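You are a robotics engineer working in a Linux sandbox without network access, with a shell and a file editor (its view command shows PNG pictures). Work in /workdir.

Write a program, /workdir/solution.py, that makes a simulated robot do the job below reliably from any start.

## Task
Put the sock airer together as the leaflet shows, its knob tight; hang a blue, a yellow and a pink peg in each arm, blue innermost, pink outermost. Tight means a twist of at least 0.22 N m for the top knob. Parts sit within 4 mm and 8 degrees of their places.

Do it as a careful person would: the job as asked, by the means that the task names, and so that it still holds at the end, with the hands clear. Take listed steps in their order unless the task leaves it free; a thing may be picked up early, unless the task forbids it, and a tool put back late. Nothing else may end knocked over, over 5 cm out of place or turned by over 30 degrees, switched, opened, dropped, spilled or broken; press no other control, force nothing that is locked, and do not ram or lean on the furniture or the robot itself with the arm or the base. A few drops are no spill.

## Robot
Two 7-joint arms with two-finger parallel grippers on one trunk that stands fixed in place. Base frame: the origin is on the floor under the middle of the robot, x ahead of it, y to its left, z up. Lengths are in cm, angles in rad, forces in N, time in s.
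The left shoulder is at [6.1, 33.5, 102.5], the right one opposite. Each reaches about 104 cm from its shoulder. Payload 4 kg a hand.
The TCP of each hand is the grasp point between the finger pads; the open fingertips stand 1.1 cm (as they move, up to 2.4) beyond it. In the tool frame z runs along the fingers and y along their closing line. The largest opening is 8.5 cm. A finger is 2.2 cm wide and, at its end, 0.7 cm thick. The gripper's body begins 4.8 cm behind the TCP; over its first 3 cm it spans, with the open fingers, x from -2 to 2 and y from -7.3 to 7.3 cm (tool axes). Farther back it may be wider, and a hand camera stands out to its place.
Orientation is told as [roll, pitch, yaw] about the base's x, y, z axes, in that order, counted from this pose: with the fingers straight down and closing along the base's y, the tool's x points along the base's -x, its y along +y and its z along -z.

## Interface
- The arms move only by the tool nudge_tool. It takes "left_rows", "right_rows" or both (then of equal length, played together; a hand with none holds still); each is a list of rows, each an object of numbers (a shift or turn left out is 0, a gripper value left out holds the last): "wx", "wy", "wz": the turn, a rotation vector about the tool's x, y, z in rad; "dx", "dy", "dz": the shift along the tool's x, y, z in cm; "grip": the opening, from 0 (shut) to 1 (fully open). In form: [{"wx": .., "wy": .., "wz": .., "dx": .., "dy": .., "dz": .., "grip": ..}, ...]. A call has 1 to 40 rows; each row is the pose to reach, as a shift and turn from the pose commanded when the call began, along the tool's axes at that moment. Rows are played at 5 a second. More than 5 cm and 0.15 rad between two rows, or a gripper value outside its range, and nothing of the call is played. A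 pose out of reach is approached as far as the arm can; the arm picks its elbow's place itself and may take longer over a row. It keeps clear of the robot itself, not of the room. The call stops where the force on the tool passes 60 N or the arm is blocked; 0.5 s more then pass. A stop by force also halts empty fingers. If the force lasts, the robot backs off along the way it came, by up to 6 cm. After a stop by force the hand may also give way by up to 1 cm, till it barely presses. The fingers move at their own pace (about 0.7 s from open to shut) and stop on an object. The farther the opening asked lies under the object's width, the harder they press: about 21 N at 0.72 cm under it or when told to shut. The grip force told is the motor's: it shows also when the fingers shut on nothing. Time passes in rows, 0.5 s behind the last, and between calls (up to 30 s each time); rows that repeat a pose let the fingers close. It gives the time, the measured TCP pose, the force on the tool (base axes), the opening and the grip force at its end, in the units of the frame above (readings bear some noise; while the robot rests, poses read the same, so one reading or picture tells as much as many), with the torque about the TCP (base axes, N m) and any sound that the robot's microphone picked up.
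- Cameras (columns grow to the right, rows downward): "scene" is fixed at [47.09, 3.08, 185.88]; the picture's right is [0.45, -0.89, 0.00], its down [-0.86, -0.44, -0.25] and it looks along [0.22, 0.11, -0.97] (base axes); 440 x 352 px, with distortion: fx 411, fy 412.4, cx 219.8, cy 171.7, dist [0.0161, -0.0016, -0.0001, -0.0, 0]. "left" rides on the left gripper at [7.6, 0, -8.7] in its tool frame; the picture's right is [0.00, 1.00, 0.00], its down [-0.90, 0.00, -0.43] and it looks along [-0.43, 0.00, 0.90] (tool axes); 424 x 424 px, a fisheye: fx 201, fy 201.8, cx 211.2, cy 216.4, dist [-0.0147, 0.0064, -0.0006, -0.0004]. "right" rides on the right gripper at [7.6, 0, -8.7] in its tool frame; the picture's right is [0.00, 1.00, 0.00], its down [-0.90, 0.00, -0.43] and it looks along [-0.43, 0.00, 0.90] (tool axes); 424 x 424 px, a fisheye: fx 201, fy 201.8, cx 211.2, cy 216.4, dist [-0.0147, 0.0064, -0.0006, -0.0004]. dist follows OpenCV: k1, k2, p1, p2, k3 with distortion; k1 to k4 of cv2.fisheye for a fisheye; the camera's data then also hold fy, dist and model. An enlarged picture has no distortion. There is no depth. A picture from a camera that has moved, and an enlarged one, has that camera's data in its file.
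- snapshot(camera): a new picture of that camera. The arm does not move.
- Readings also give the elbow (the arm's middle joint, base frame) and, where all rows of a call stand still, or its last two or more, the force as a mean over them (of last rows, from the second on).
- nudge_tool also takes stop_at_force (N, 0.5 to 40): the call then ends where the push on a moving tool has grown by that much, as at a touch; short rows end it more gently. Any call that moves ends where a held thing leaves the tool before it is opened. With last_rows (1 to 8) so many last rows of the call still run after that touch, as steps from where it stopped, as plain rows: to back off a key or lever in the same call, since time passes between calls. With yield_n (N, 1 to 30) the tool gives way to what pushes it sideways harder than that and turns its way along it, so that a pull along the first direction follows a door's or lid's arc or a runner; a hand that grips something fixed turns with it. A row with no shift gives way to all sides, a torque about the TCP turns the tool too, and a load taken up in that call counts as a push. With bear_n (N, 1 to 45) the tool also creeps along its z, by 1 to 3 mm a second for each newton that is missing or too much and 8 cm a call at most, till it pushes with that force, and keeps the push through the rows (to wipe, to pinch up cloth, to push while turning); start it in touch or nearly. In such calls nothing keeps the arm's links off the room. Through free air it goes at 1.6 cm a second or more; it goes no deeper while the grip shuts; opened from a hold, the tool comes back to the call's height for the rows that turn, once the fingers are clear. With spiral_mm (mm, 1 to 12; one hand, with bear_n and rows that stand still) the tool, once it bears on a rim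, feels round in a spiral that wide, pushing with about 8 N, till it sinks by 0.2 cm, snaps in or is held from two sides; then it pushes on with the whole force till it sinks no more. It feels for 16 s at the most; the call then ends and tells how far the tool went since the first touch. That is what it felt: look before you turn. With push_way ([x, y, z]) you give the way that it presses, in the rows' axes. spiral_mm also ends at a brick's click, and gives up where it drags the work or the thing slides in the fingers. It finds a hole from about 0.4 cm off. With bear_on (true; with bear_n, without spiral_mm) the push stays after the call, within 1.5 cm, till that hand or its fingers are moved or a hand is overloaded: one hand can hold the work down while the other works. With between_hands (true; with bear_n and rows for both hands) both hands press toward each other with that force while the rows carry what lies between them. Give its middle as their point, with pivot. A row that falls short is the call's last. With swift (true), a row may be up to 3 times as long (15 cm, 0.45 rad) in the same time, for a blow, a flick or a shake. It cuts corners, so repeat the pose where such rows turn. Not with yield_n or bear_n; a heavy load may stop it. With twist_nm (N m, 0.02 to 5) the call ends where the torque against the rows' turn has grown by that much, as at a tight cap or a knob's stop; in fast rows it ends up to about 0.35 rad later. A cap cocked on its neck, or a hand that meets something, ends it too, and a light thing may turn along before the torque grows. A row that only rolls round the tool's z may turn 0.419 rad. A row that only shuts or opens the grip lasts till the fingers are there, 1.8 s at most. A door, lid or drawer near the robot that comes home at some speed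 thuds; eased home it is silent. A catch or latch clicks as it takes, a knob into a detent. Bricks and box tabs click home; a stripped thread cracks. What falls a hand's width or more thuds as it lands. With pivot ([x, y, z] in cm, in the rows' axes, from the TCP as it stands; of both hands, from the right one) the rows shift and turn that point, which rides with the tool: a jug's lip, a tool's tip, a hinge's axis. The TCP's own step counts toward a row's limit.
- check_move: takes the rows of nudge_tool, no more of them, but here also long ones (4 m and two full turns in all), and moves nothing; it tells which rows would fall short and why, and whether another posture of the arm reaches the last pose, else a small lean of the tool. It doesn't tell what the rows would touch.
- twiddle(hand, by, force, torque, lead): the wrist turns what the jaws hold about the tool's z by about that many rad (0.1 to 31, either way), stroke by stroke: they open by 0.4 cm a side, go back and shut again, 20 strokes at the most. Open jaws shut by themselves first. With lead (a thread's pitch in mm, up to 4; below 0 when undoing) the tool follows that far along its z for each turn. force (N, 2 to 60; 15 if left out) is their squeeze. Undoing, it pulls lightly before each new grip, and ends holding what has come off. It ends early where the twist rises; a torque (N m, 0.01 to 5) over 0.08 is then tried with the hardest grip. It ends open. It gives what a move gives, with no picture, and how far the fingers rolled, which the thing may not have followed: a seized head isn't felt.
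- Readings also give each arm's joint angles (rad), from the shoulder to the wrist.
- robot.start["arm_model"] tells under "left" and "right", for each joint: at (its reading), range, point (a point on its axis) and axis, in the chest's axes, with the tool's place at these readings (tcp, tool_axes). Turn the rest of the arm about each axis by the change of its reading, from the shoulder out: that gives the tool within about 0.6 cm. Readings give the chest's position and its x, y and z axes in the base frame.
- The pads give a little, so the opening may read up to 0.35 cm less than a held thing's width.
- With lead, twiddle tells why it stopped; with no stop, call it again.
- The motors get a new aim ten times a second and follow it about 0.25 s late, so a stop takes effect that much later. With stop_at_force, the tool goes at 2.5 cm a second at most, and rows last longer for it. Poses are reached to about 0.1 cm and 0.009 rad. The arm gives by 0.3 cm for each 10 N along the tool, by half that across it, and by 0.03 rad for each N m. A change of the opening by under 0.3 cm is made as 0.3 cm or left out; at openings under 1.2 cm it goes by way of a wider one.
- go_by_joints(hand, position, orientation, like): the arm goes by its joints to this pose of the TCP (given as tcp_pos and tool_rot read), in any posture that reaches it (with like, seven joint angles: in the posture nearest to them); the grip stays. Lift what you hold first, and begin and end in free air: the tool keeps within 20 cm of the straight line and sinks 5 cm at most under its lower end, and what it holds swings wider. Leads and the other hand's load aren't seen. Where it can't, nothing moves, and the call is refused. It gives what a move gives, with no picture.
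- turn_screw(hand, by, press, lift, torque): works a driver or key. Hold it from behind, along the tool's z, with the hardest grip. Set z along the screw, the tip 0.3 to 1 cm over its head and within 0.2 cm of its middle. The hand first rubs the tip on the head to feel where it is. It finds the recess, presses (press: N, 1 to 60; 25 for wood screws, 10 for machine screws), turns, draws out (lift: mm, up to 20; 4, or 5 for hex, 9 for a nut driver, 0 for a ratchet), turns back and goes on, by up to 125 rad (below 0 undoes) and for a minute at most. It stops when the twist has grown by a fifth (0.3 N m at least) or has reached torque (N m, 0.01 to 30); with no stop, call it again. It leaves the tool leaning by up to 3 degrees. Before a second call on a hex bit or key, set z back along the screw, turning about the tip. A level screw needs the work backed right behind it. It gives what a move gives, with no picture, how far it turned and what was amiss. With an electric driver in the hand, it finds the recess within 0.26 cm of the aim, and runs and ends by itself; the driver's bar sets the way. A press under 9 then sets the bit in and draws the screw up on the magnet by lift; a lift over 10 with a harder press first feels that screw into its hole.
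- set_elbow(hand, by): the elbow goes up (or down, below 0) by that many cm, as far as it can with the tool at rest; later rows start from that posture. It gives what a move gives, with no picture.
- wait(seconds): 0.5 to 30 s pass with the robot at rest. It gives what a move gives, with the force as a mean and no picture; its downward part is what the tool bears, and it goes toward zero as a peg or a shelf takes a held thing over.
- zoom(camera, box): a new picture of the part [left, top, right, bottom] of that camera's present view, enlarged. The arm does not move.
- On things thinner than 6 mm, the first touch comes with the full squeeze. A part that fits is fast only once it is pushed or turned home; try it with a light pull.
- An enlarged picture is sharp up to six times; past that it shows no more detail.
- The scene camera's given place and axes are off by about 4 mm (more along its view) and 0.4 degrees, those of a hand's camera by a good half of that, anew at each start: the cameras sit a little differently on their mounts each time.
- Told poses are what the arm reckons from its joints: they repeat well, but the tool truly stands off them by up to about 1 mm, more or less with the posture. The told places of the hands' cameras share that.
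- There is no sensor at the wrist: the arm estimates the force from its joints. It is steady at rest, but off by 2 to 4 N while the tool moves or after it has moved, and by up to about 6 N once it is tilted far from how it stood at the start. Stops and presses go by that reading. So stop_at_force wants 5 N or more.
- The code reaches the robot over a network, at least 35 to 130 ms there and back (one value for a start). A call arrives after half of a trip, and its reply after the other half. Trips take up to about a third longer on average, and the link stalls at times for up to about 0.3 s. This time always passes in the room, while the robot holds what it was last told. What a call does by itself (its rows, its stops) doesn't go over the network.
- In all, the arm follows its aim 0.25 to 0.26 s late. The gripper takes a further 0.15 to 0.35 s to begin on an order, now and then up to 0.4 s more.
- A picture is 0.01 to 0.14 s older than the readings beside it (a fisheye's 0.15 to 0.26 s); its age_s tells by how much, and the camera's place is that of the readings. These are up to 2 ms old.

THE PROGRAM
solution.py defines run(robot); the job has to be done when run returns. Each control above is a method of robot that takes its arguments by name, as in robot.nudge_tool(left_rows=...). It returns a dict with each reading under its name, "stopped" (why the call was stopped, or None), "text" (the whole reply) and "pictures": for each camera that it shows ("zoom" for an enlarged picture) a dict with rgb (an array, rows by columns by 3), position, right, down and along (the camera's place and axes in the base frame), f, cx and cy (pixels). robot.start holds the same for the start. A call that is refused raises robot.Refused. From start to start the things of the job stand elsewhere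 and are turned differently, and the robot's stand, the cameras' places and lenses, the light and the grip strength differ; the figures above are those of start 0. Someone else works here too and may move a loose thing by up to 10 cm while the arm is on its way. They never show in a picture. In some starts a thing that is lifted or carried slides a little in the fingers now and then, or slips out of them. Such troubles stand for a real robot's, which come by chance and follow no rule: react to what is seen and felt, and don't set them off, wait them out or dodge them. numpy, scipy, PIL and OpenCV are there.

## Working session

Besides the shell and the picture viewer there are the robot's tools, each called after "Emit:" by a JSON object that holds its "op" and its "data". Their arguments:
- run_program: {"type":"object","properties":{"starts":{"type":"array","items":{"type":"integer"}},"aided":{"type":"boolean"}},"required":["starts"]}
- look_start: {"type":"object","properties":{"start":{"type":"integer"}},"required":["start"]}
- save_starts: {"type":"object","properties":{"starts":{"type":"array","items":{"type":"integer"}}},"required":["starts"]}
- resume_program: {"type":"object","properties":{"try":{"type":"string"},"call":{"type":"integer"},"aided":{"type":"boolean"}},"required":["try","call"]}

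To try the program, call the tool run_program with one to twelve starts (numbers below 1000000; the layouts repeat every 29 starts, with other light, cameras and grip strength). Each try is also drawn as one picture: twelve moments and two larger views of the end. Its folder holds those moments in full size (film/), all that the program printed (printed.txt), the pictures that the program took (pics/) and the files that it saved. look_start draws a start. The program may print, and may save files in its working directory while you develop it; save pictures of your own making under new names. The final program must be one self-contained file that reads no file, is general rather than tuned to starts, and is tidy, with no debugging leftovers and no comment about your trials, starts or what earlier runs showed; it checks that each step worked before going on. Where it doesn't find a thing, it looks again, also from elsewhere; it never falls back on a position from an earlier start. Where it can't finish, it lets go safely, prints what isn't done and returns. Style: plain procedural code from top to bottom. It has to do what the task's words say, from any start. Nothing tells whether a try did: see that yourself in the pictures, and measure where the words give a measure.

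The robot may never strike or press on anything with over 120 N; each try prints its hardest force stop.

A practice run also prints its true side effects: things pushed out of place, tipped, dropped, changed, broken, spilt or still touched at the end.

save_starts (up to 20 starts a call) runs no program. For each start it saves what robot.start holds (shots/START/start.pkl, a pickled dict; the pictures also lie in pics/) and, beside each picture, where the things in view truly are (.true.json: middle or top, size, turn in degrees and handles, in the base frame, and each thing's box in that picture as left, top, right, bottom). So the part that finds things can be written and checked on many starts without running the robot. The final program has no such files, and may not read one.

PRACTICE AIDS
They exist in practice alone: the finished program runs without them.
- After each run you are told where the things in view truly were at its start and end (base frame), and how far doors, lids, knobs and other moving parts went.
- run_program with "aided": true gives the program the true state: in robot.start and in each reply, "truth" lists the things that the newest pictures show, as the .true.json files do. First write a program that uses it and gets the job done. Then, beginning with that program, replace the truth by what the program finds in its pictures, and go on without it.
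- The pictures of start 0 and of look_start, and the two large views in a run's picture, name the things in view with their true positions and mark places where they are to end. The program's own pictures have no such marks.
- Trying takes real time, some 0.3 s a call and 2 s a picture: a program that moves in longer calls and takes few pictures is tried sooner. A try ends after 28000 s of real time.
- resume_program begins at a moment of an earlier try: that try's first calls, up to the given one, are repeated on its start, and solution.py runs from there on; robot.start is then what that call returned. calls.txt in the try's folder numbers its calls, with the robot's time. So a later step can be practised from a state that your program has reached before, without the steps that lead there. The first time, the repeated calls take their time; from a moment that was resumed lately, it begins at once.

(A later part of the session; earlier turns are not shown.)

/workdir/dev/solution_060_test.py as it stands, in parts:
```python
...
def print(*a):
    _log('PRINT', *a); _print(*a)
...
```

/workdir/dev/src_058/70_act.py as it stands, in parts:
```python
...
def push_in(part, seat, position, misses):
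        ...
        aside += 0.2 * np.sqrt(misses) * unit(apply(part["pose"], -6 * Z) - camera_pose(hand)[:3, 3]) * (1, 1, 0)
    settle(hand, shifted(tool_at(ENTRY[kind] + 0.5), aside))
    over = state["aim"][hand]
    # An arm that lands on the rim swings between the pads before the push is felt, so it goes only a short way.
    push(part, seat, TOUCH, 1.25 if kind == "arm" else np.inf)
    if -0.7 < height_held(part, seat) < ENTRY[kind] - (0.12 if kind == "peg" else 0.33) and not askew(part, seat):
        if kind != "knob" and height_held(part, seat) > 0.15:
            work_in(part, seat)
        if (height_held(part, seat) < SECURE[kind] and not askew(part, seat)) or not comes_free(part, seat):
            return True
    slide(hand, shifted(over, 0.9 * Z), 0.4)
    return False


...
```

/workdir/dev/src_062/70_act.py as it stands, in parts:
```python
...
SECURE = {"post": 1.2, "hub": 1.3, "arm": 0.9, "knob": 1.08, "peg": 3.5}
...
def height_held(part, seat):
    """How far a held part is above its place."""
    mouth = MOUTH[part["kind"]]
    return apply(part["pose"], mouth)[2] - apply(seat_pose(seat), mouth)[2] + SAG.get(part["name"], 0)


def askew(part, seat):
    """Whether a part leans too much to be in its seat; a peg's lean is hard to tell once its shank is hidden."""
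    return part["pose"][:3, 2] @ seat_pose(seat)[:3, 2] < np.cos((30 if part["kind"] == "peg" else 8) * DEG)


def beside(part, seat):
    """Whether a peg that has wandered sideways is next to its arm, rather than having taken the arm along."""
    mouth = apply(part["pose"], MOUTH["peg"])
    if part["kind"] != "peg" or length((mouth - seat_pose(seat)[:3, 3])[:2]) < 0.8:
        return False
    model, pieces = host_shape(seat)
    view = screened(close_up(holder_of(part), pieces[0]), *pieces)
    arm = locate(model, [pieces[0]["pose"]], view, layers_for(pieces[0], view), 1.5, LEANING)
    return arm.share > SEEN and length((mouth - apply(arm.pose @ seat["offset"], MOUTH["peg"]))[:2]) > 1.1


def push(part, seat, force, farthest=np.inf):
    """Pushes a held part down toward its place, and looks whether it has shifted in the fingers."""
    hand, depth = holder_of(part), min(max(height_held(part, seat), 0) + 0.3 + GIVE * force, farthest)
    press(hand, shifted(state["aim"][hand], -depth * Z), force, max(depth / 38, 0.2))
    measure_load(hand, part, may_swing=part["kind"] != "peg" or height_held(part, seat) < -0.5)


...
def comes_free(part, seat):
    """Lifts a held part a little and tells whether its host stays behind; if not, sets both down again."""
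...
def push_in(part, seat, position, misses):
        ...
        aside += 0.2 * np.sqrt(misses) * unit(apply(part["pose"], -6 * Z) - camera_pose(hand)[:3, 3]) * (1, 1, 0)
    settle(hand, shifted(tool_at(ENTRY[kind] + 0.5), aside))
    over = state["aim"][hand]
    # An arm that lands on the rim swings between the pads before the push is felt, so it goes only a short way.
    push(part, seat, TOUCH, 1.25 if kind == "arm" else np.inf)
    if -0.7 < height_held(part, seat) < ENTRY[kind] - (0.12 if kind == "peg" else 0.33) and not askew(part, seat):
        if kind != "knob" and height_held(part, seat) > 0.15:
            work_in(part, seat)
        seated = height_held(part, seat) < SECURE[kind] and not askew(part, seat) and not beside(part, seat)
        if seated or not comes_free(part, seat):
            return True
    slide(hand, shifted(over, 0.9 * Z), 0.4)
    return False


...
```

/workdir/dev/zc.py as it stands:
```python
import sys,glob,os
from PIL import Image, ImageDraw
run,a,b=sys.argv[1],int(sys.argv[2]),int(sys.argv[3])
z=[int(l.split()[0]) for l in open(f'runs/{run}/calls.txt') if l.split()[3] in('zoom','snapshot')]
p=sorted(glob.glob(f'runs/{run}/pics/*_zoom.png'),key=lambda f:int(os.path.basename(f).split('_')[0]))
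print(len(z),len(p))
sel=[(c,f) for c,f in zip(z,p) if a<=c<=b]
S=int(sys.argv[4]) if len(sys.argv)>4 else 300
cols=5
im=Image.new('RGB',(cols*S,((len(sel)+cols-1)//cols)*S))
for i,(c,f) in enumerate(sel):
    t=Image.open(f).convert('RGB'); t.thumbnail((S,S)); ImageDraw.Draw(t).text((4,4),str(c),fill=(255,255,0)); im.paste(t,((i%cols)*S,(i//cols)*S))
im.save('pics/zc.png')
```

View /workdir/pics/zc.png

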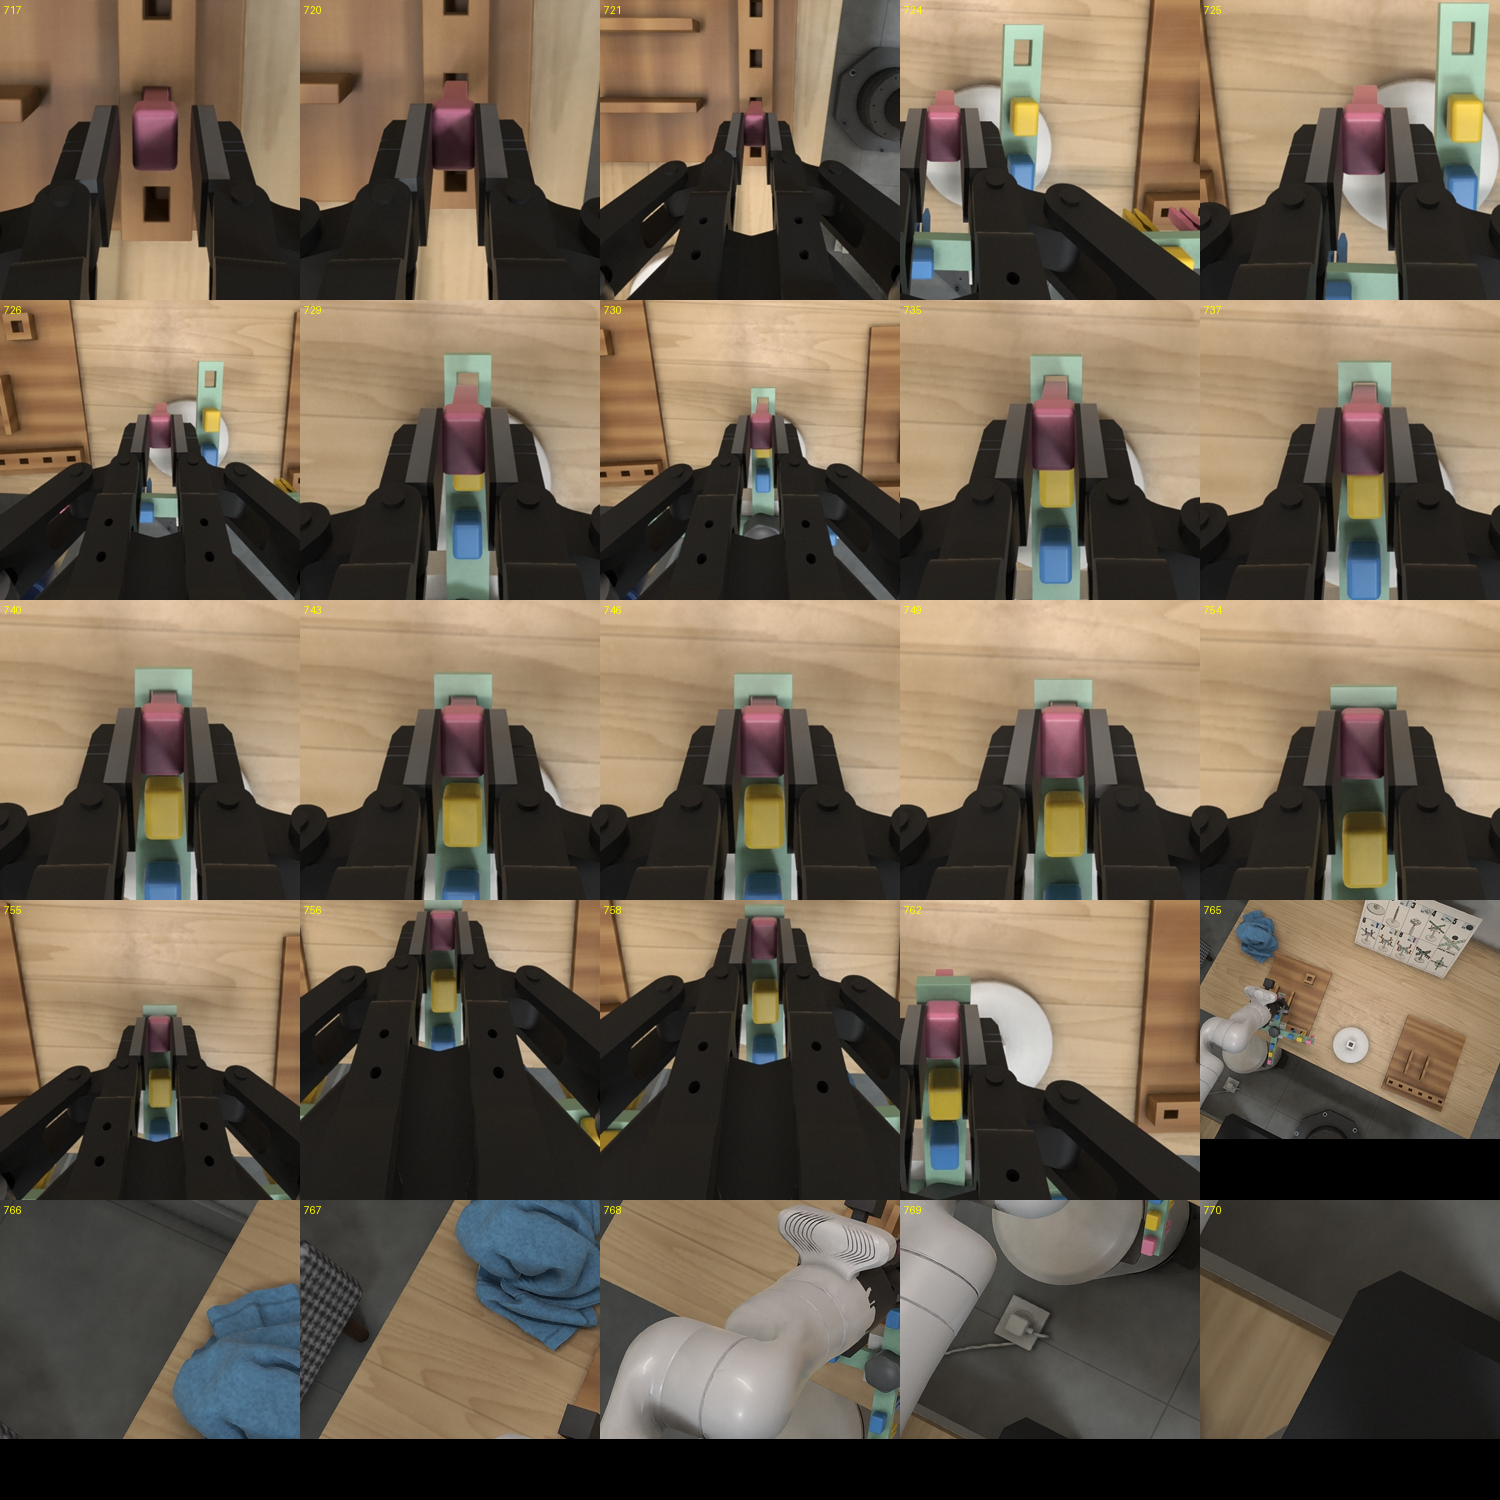

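```bash
cd /workdir; python - <<'E'
for s,a,b in ((379,760,945),):
    L=[l.split() for l in open(f'runs/062_start{s}/calls.txt')]
    prev=0; out=[]
    for l in L:
        n,t,name=int(l[0]),float(l[1]),l[3]
        if a<=n<=b: out.append(f"{n}{name[0]}{t-prev:.1f}")
        prev=t
    print(' '.join(out))
E
python dev/zc.py 062_start379 835 915 250
```

```text
760n2.5 761z0.1 762n6.2 763n1.9 764n1.3 765z0.1 766z0.3 767z0.2 768n2.1 769n1.2 770n1.1 771n2.7 772z0.0 773n6.3 774n1.0 775z0.0 776n2.1 777n2.0 778z0.0 779z0.3 780n6.7 781n2.1 782n1.4 783z0.0 784n1.9 785n1.1 786n1.1 787n2.6 788z0.0 789n1.3 790n2.5 791z0.1 792n3.9 793n1.4 794z0.0 795z0.4 796n1.5 797n1.4 798z0.0 799n1.5 800n1.2 801n1.1 802n2.8 803z0.0 804n3.3 805z0.0 806n1.1 807n3.3 808z0.1 809n1.1 810n2.8 811z0.1 812n1.0 813n3.2 814z0.0 815n1.1 816n1.0 817n2.9 818z0.0 819n1.1 820n0.9 821n3.2 822z0.0 823n1.1 824n3.6 825z0.1 826n1.0 827n1.0 828n4.3 829n1.0 830z0.0 831z0.2 832z0.3 833n1.8 834n2.0 835z0.2 836z0.2 837n7.8 838n1.3 839n5.1 840n2.4 841n1.3 842n1.3 843z0.1 844z0.5 845z0.4 846n1.9 847n1.5 848n1.2 849n1.1 850n5.6 851n0.9 852n2.1 853n5.3 854n2.3 855n1.4 856n7.5 857n2.0 858n1.3 859z0.1 860n1.8 861n1.1 862n1.2 863n2.5 864z0.1 865n1.4 866n2.6 867z0.0 868z0.2 869n5.5 870n1.3 871z0.1 872z0.3 873z0.2 874n2.9 875n1.3 876z0.1 877n1.4 878n1.2 879n1.1 880n3.2 881z0.1 882n2.9 883z0.0 884n1.1 885n4.0 886z0.0 887n1.1 888n2.9 889z0.1 890n1.0 891n3.3 892z0.0 893n1.1 894n3.2 895z0.1 896n1.0 897n1.0 898n4.1 899n0.9 900z0.1 901z0.1 902z0.4 903n2.2 904z0.1 905n4.9 906n1.8 907n1.4 908z0.0 909n4.8 910n1.4 911z0.0 912z0.2 913z0.1 914z0.1 915z0.0 916z0.1 917z0.1 918z0.0 919z0.1 920z0.1 921z0.0 922z0.1 923z0.1 924z0.0 925z0.1 926z0.1 927z0.0 928z0.1 929z0.1 930z0.0 931z0.1 932z0.0 933z0.1 934z0.1 935z0.1 936z0.0 937n24.1 938n1.3 939z0.1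 940n2.9 941n1.3 942n2.0 943n1.4 944z0.0 945z0.2
613 613
```

View /workdir/pics/zc.png

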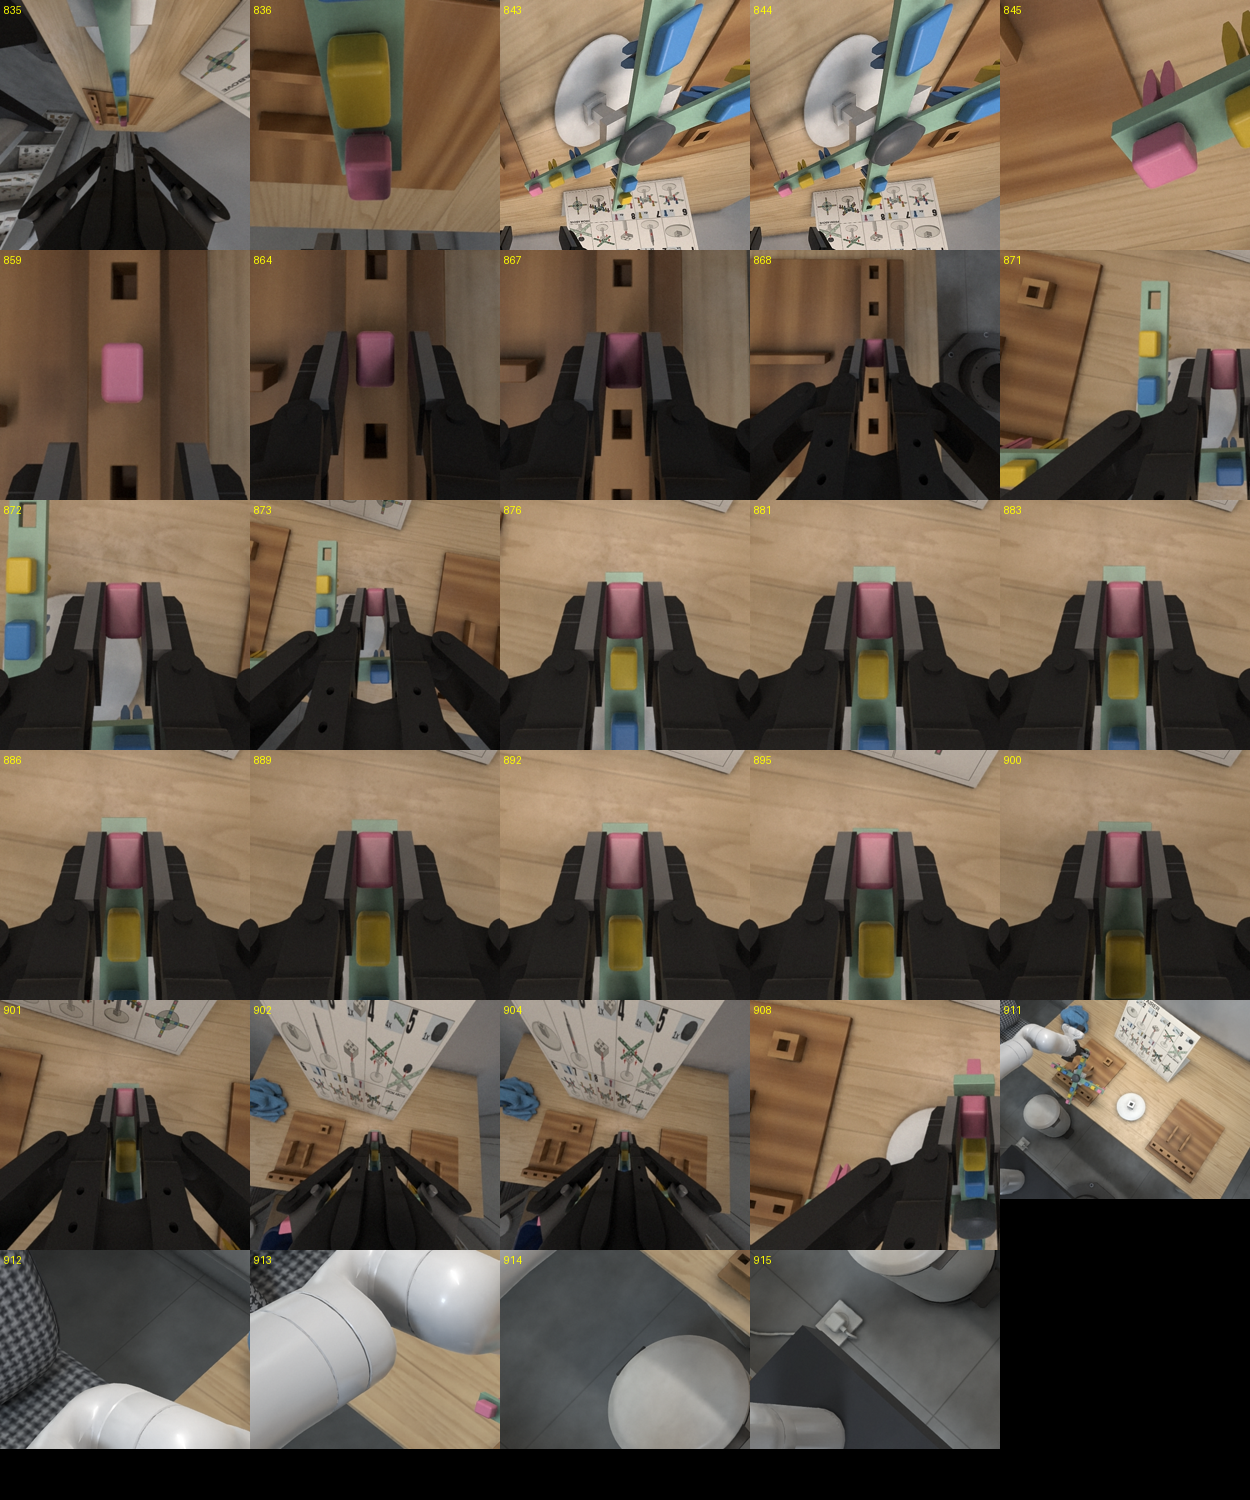

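```bash
cd /workdir; python - <<'E'
import sys,re
sys.path.insert(0,'dev'); from ed import *
t=open('src/70_act.py').read()
a=t.index('def beside('); b=t.index('def push(part')
t=t[:a]+t[b:]
t=t.replace('''        seated = height_held(part, seat) < SECURE[kind] and not askew(part, seat) and not beside(part, seat)
        if seated or not comes_free(part, seat):''','''        if (height_held(part, seat) < SECURE[kind] and not askew(part, seat)) or not comes_free(part, seat):''')
open('src/70_act.py','w').write(t)
for s,a,b in ((375,180,470),):
    L=[l.split() for l in open(f'runs/062_start{s}/calls.txt')]
    prev=0; out=[]
    for l in L:
        n,t,name=int(l[0]),float(l[1]),l[3]
        if a<=n<=b: out.append(f"{n}{name[0]}{t-prev:.1f}" if name!='zoom' else 'z')
        prev=t
    print(' '.join(out))
E
python dev/build.py final; grep -n "LEANING" solution.py
```

```text
180n1.3 z z z 184n2.1 185n1.9 186n1.1 187n6.3 z 189n1.3 190n1.9 z z 193n6.7 194n1.3 195n1.4 z 197n2.8 198n1.3 z 200n2.6 201n1.1 202n1.2 203n2.5 z 205n2.0 206n2.4 z z 209n6.1 210n2.0 211n1.3 z z 214n1.6 215n1.2 216n1.2 217n2.2 z 219n3.4 z 221n1.4 222n2.0 z z 225n6.3 226n1.4 z 228n2.5 229n1.2 230n1.1 231n2.6 z 233n2.0 234n2.4 z 236n5.0 237n1.3 z z 240n2.8 241n1.4 z 243n1.6 244n1.1 245n1.2 246n2.1 z 248n3.5 249n1.0 z 251n1.3 252n2.0 z z 255n7.3 256n1.4 z 258n2.5 259n1.1 260n1.2 261n2.5 z 263n2.1 264n2.3 z z 267n8.2 268n1.4 z 270n2.1 271n6.7 272n1.4 z 274n1.9 275n1.2 276n1.1 277n2.6 z 279n1.6 280n1.1 281n2.5 282n4.7 283n1.3 z 285n6.3 286n1.4 z 288n5.4 289n1.4 z 291n2.0 292n1.2 293n1.1 294n2.6 z 296n1.4 297n1.1 298n2.6 299n1.2 300g8.7 301w1.0 302n1.2 303n1.4 z z 306n5.2 307n1.4 z z 310n2.0 311n1.2 312n1.1 313n2.2 z 315n3.3 z 317n1.5 318n1.9 z z 321n5.8 322n1.4 323n1.1 z 325n2.5 326n1.1 327n1.2 328n2.5 z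 330n2.2 331n2.4 332n2.3 333n9.0 334n1.4 z z z z z z z z z z z z z z z z z z z z z z z z z z 361n22.5 362n1.3 363n1.2 z 365n3.8 366n1.4 367n1.3 z 369n2.1 370n1.3 z 372n2.3 373n1.1 374n1.2 375n2.5 z 377n2.3 378n1.7 379n2.4 380n2.0 381n1.4 382n7.1 383n1.3 z z z z z z z z z z z z z z z z z z z z z z z z z z 410n18.8 411n1.3 412n6.9 413n1.4 414n1.1 z 416n2.3 417n1.1 418n1.2 419n2.5 z 421n1.7 422n2.3 z 424n6.0 425n1.4 z 427n6.9 428n1.3 z 430n1.9 431n1.2 432n1.1 433n2.6 z 435n1.3 436n1.2 437n2.6 438n0.9 439g5.7 440w1.1 441n1.1 442n1.4 z 444n4.6 445n1.4 z 447n1.3 448n5.7 449n1.4 z 451n1.8 452n1.2 453n1.1 454n2.6 z 456n1.6 457n1.4 458n2.3 459n5.9 460n1.3 461n1.7 462n3.6 463n1.3 464n3.5 465n1.4 466n2.0 467n3.2 468g8.7 469w1.1 470n1.1
801:LEANING = (1, 1, 0.2, 0.15, 0.15, 0.1)
964:            leaning = locate(SHAPES[kind], [thing["pose"]], view, layers, 1.5, LEANING)
```

View /workdir/runs/062_start375/film.png

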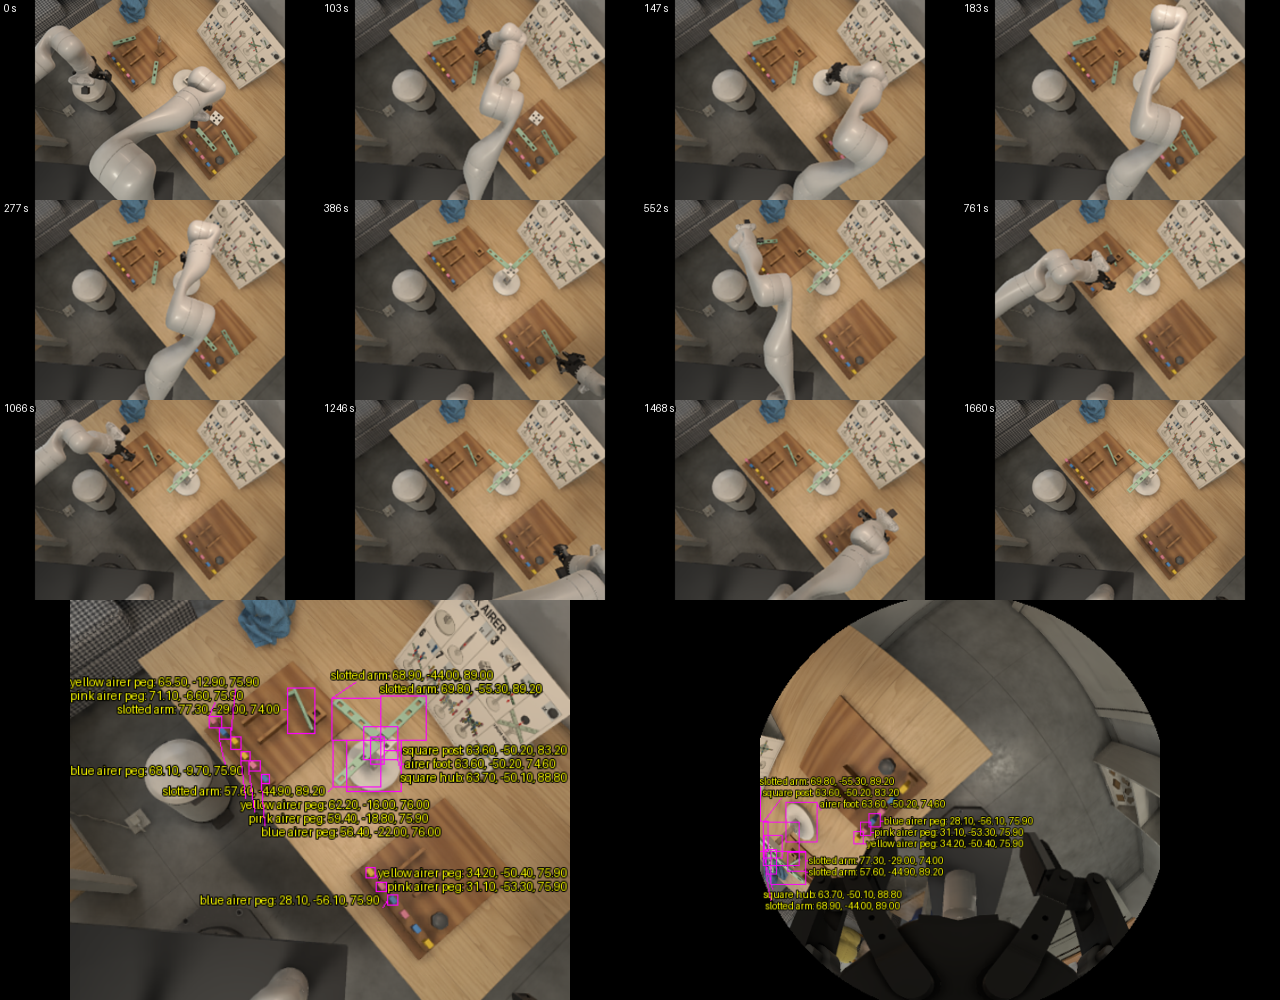

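```bash
cd /workdir; python - <<'E'
import sys,glob,os
from PIL import Image, ImageDraw
run='062_start375'
z=[int(l.split()[0]) for l in open(f'runs/{run}/calls.txt') if l.split()[3] in('zoom','snapshot')]
p=sorted(glob.glob(f'runs/{run}/pics/*_zoom.png'),key=lambda f:int(os.path.basename(f).split('_')[0]))
L=[l.split() for l in open(f'runs/{run}/calls.txt')]
prev=0; out=[]
for l in L:
    n,t,name=int(l[0]),float(l[1]),l[3]
    if 468<=n<=640: out.append(f"{n}{name[0]}{t-prev:.1f}" if name!='zoom' else 'z')
    prev=t
print(' '.join(out))
want=[324,329,335,364,368,371,376,384,415,420,423,426,429,434,443,446,450,455]
sel=[(c,f) for c,f in zip(z,p) if c in want]+[(c,f) for c,f in zip(z,p) if c>470][:1]
S=300; cols=5
im=Image.new('RGB',(cols*S,((len(sel)+cols-1)//cols)*S))
for i,(c,f) in enumerate(sel):
    t=Image.open(f).convert('RGB'); t.thumbnail((S,S)); ImageDraw.Draw(t).text((4,4),str(c),fill=(255,255,0)); im.paste(t,((i%cols)*S,(i//cols)*S))
im.save('pics/zc.png')
E
```

```text
468g8.7 469w1.1 470n1.1 471n1.3 z z z z z z z z z z z z z z z z z z z z z z z z z z 498n16.1 499n1.4 500n1.3 z z z z z 506n3.8 507n1.3 z z z z z 513n9.9 514n1.4 515n1.3 516g2.7 517w1.0 518n1.6 519n1.3 520n1.4 z z z z z 526n8.3 527n1.4 z z z z z 533n7.8 534n1.3 z z z z z 540n6.3 541n1.3 z z z z z 547n6.5 548n1.4 549n5.7 550n1.3 z z z z z 556n2.7 557n1.3 z z z z z 563n6.3 564n1.3 565n2.1 566n1.3 z z z z z z z z z z z z z z z z z z z z z z z z z z 593n13.4 594n1.3 595n2.9 596n1.4 z z z z z 602n6.8 603n1.4 604n5.9 605n1.4 z z z z z 611n2.8 612n1.4 z z z z z 618n3.8 619n1.3 z z z z z 625n3.7 626n1.3 z z z z z 632n10.2 633n1.4 634n1.3 635g2.3 636w1.0 637n1.6 638n1.3 z z
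```

View /workdir/pics/zc.png

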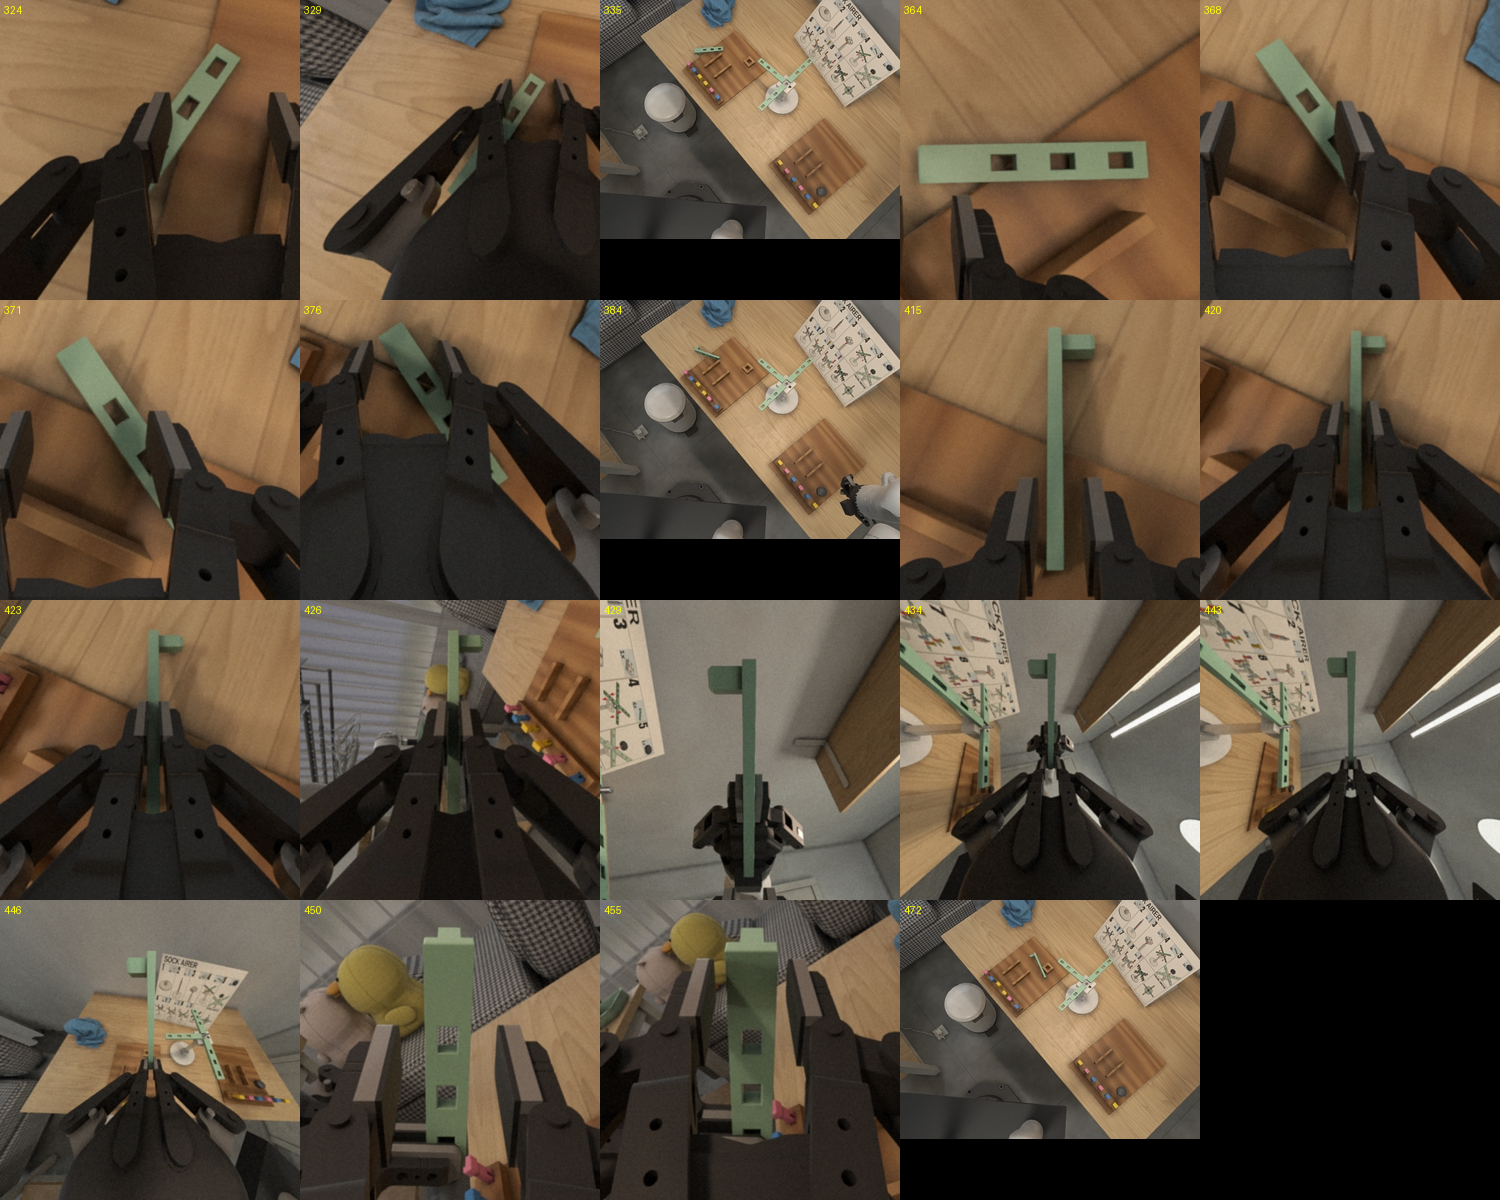

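```bash
cd /workdir; ls src; wc -l src/*; cat dev/k1.py
```

```text
00_head.py
10_models.py
12_parts.py
20_fit.py
30_robot.py
40_survey.py
50_plan.py
60_move.py
70_act.py
   164 src/00_head.py
    47 src/10_models.py
   115 src/12_parts.py
   174 src/20_fit.py
   290 src/30_robot.py
   390 src/40_survey.py
   321 src/50_plan.py
   242 src/60_move.py
   522 src/70_act.py
  2265 total
import glob,pickle,sys
exec(open('lib.py').read())
def load(f):
    view,s=pickle.load(open(f,'rb')); state.clear(); state.update(pickle.loads(s))
    def fix(v): v['rgb']=v['rgb'].astype('f4'); v.pop('chroma',None); return v
    try: state['first view']=fix(pickle.load(open(f.rsplit('/',1)[0]+'/first.pkl','rb')))
    except Exception as e: pass
    return fix(view)
if __name__=='__main__':
  for n,lee in ((73,0),(80,-0.05),(98,-0.05)):
    view=load(f'/workdir/runs/059_start365/s{n}.pkl')
    layers=tinted(view,'dark',lee); fresh=1-clutter(view,'dark',lee)
    u=project(view,np.array([82.2,-9,74.5])).astype(int)
    print(n,'rgb',view['rgb'][u[1],u[0]],view['chroma'][u[1],u[0]],layers[u[1]-30:u[1]+30,u[0]-30:u[0]+30,3].sum()/196,fresh[u[1],u[0]])
    for point,span in blobs(view,fresh*patches(layers),'knob'):
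        for L in (layers,tinted(view,'dark',0.2)):
            m=lying_near('knob',point,screened(view),L,span); print('  ',point,span,'%.2f %.1f'%(m.share,m.evidence),m.pose[:3,3],m.pose[2,2])
```

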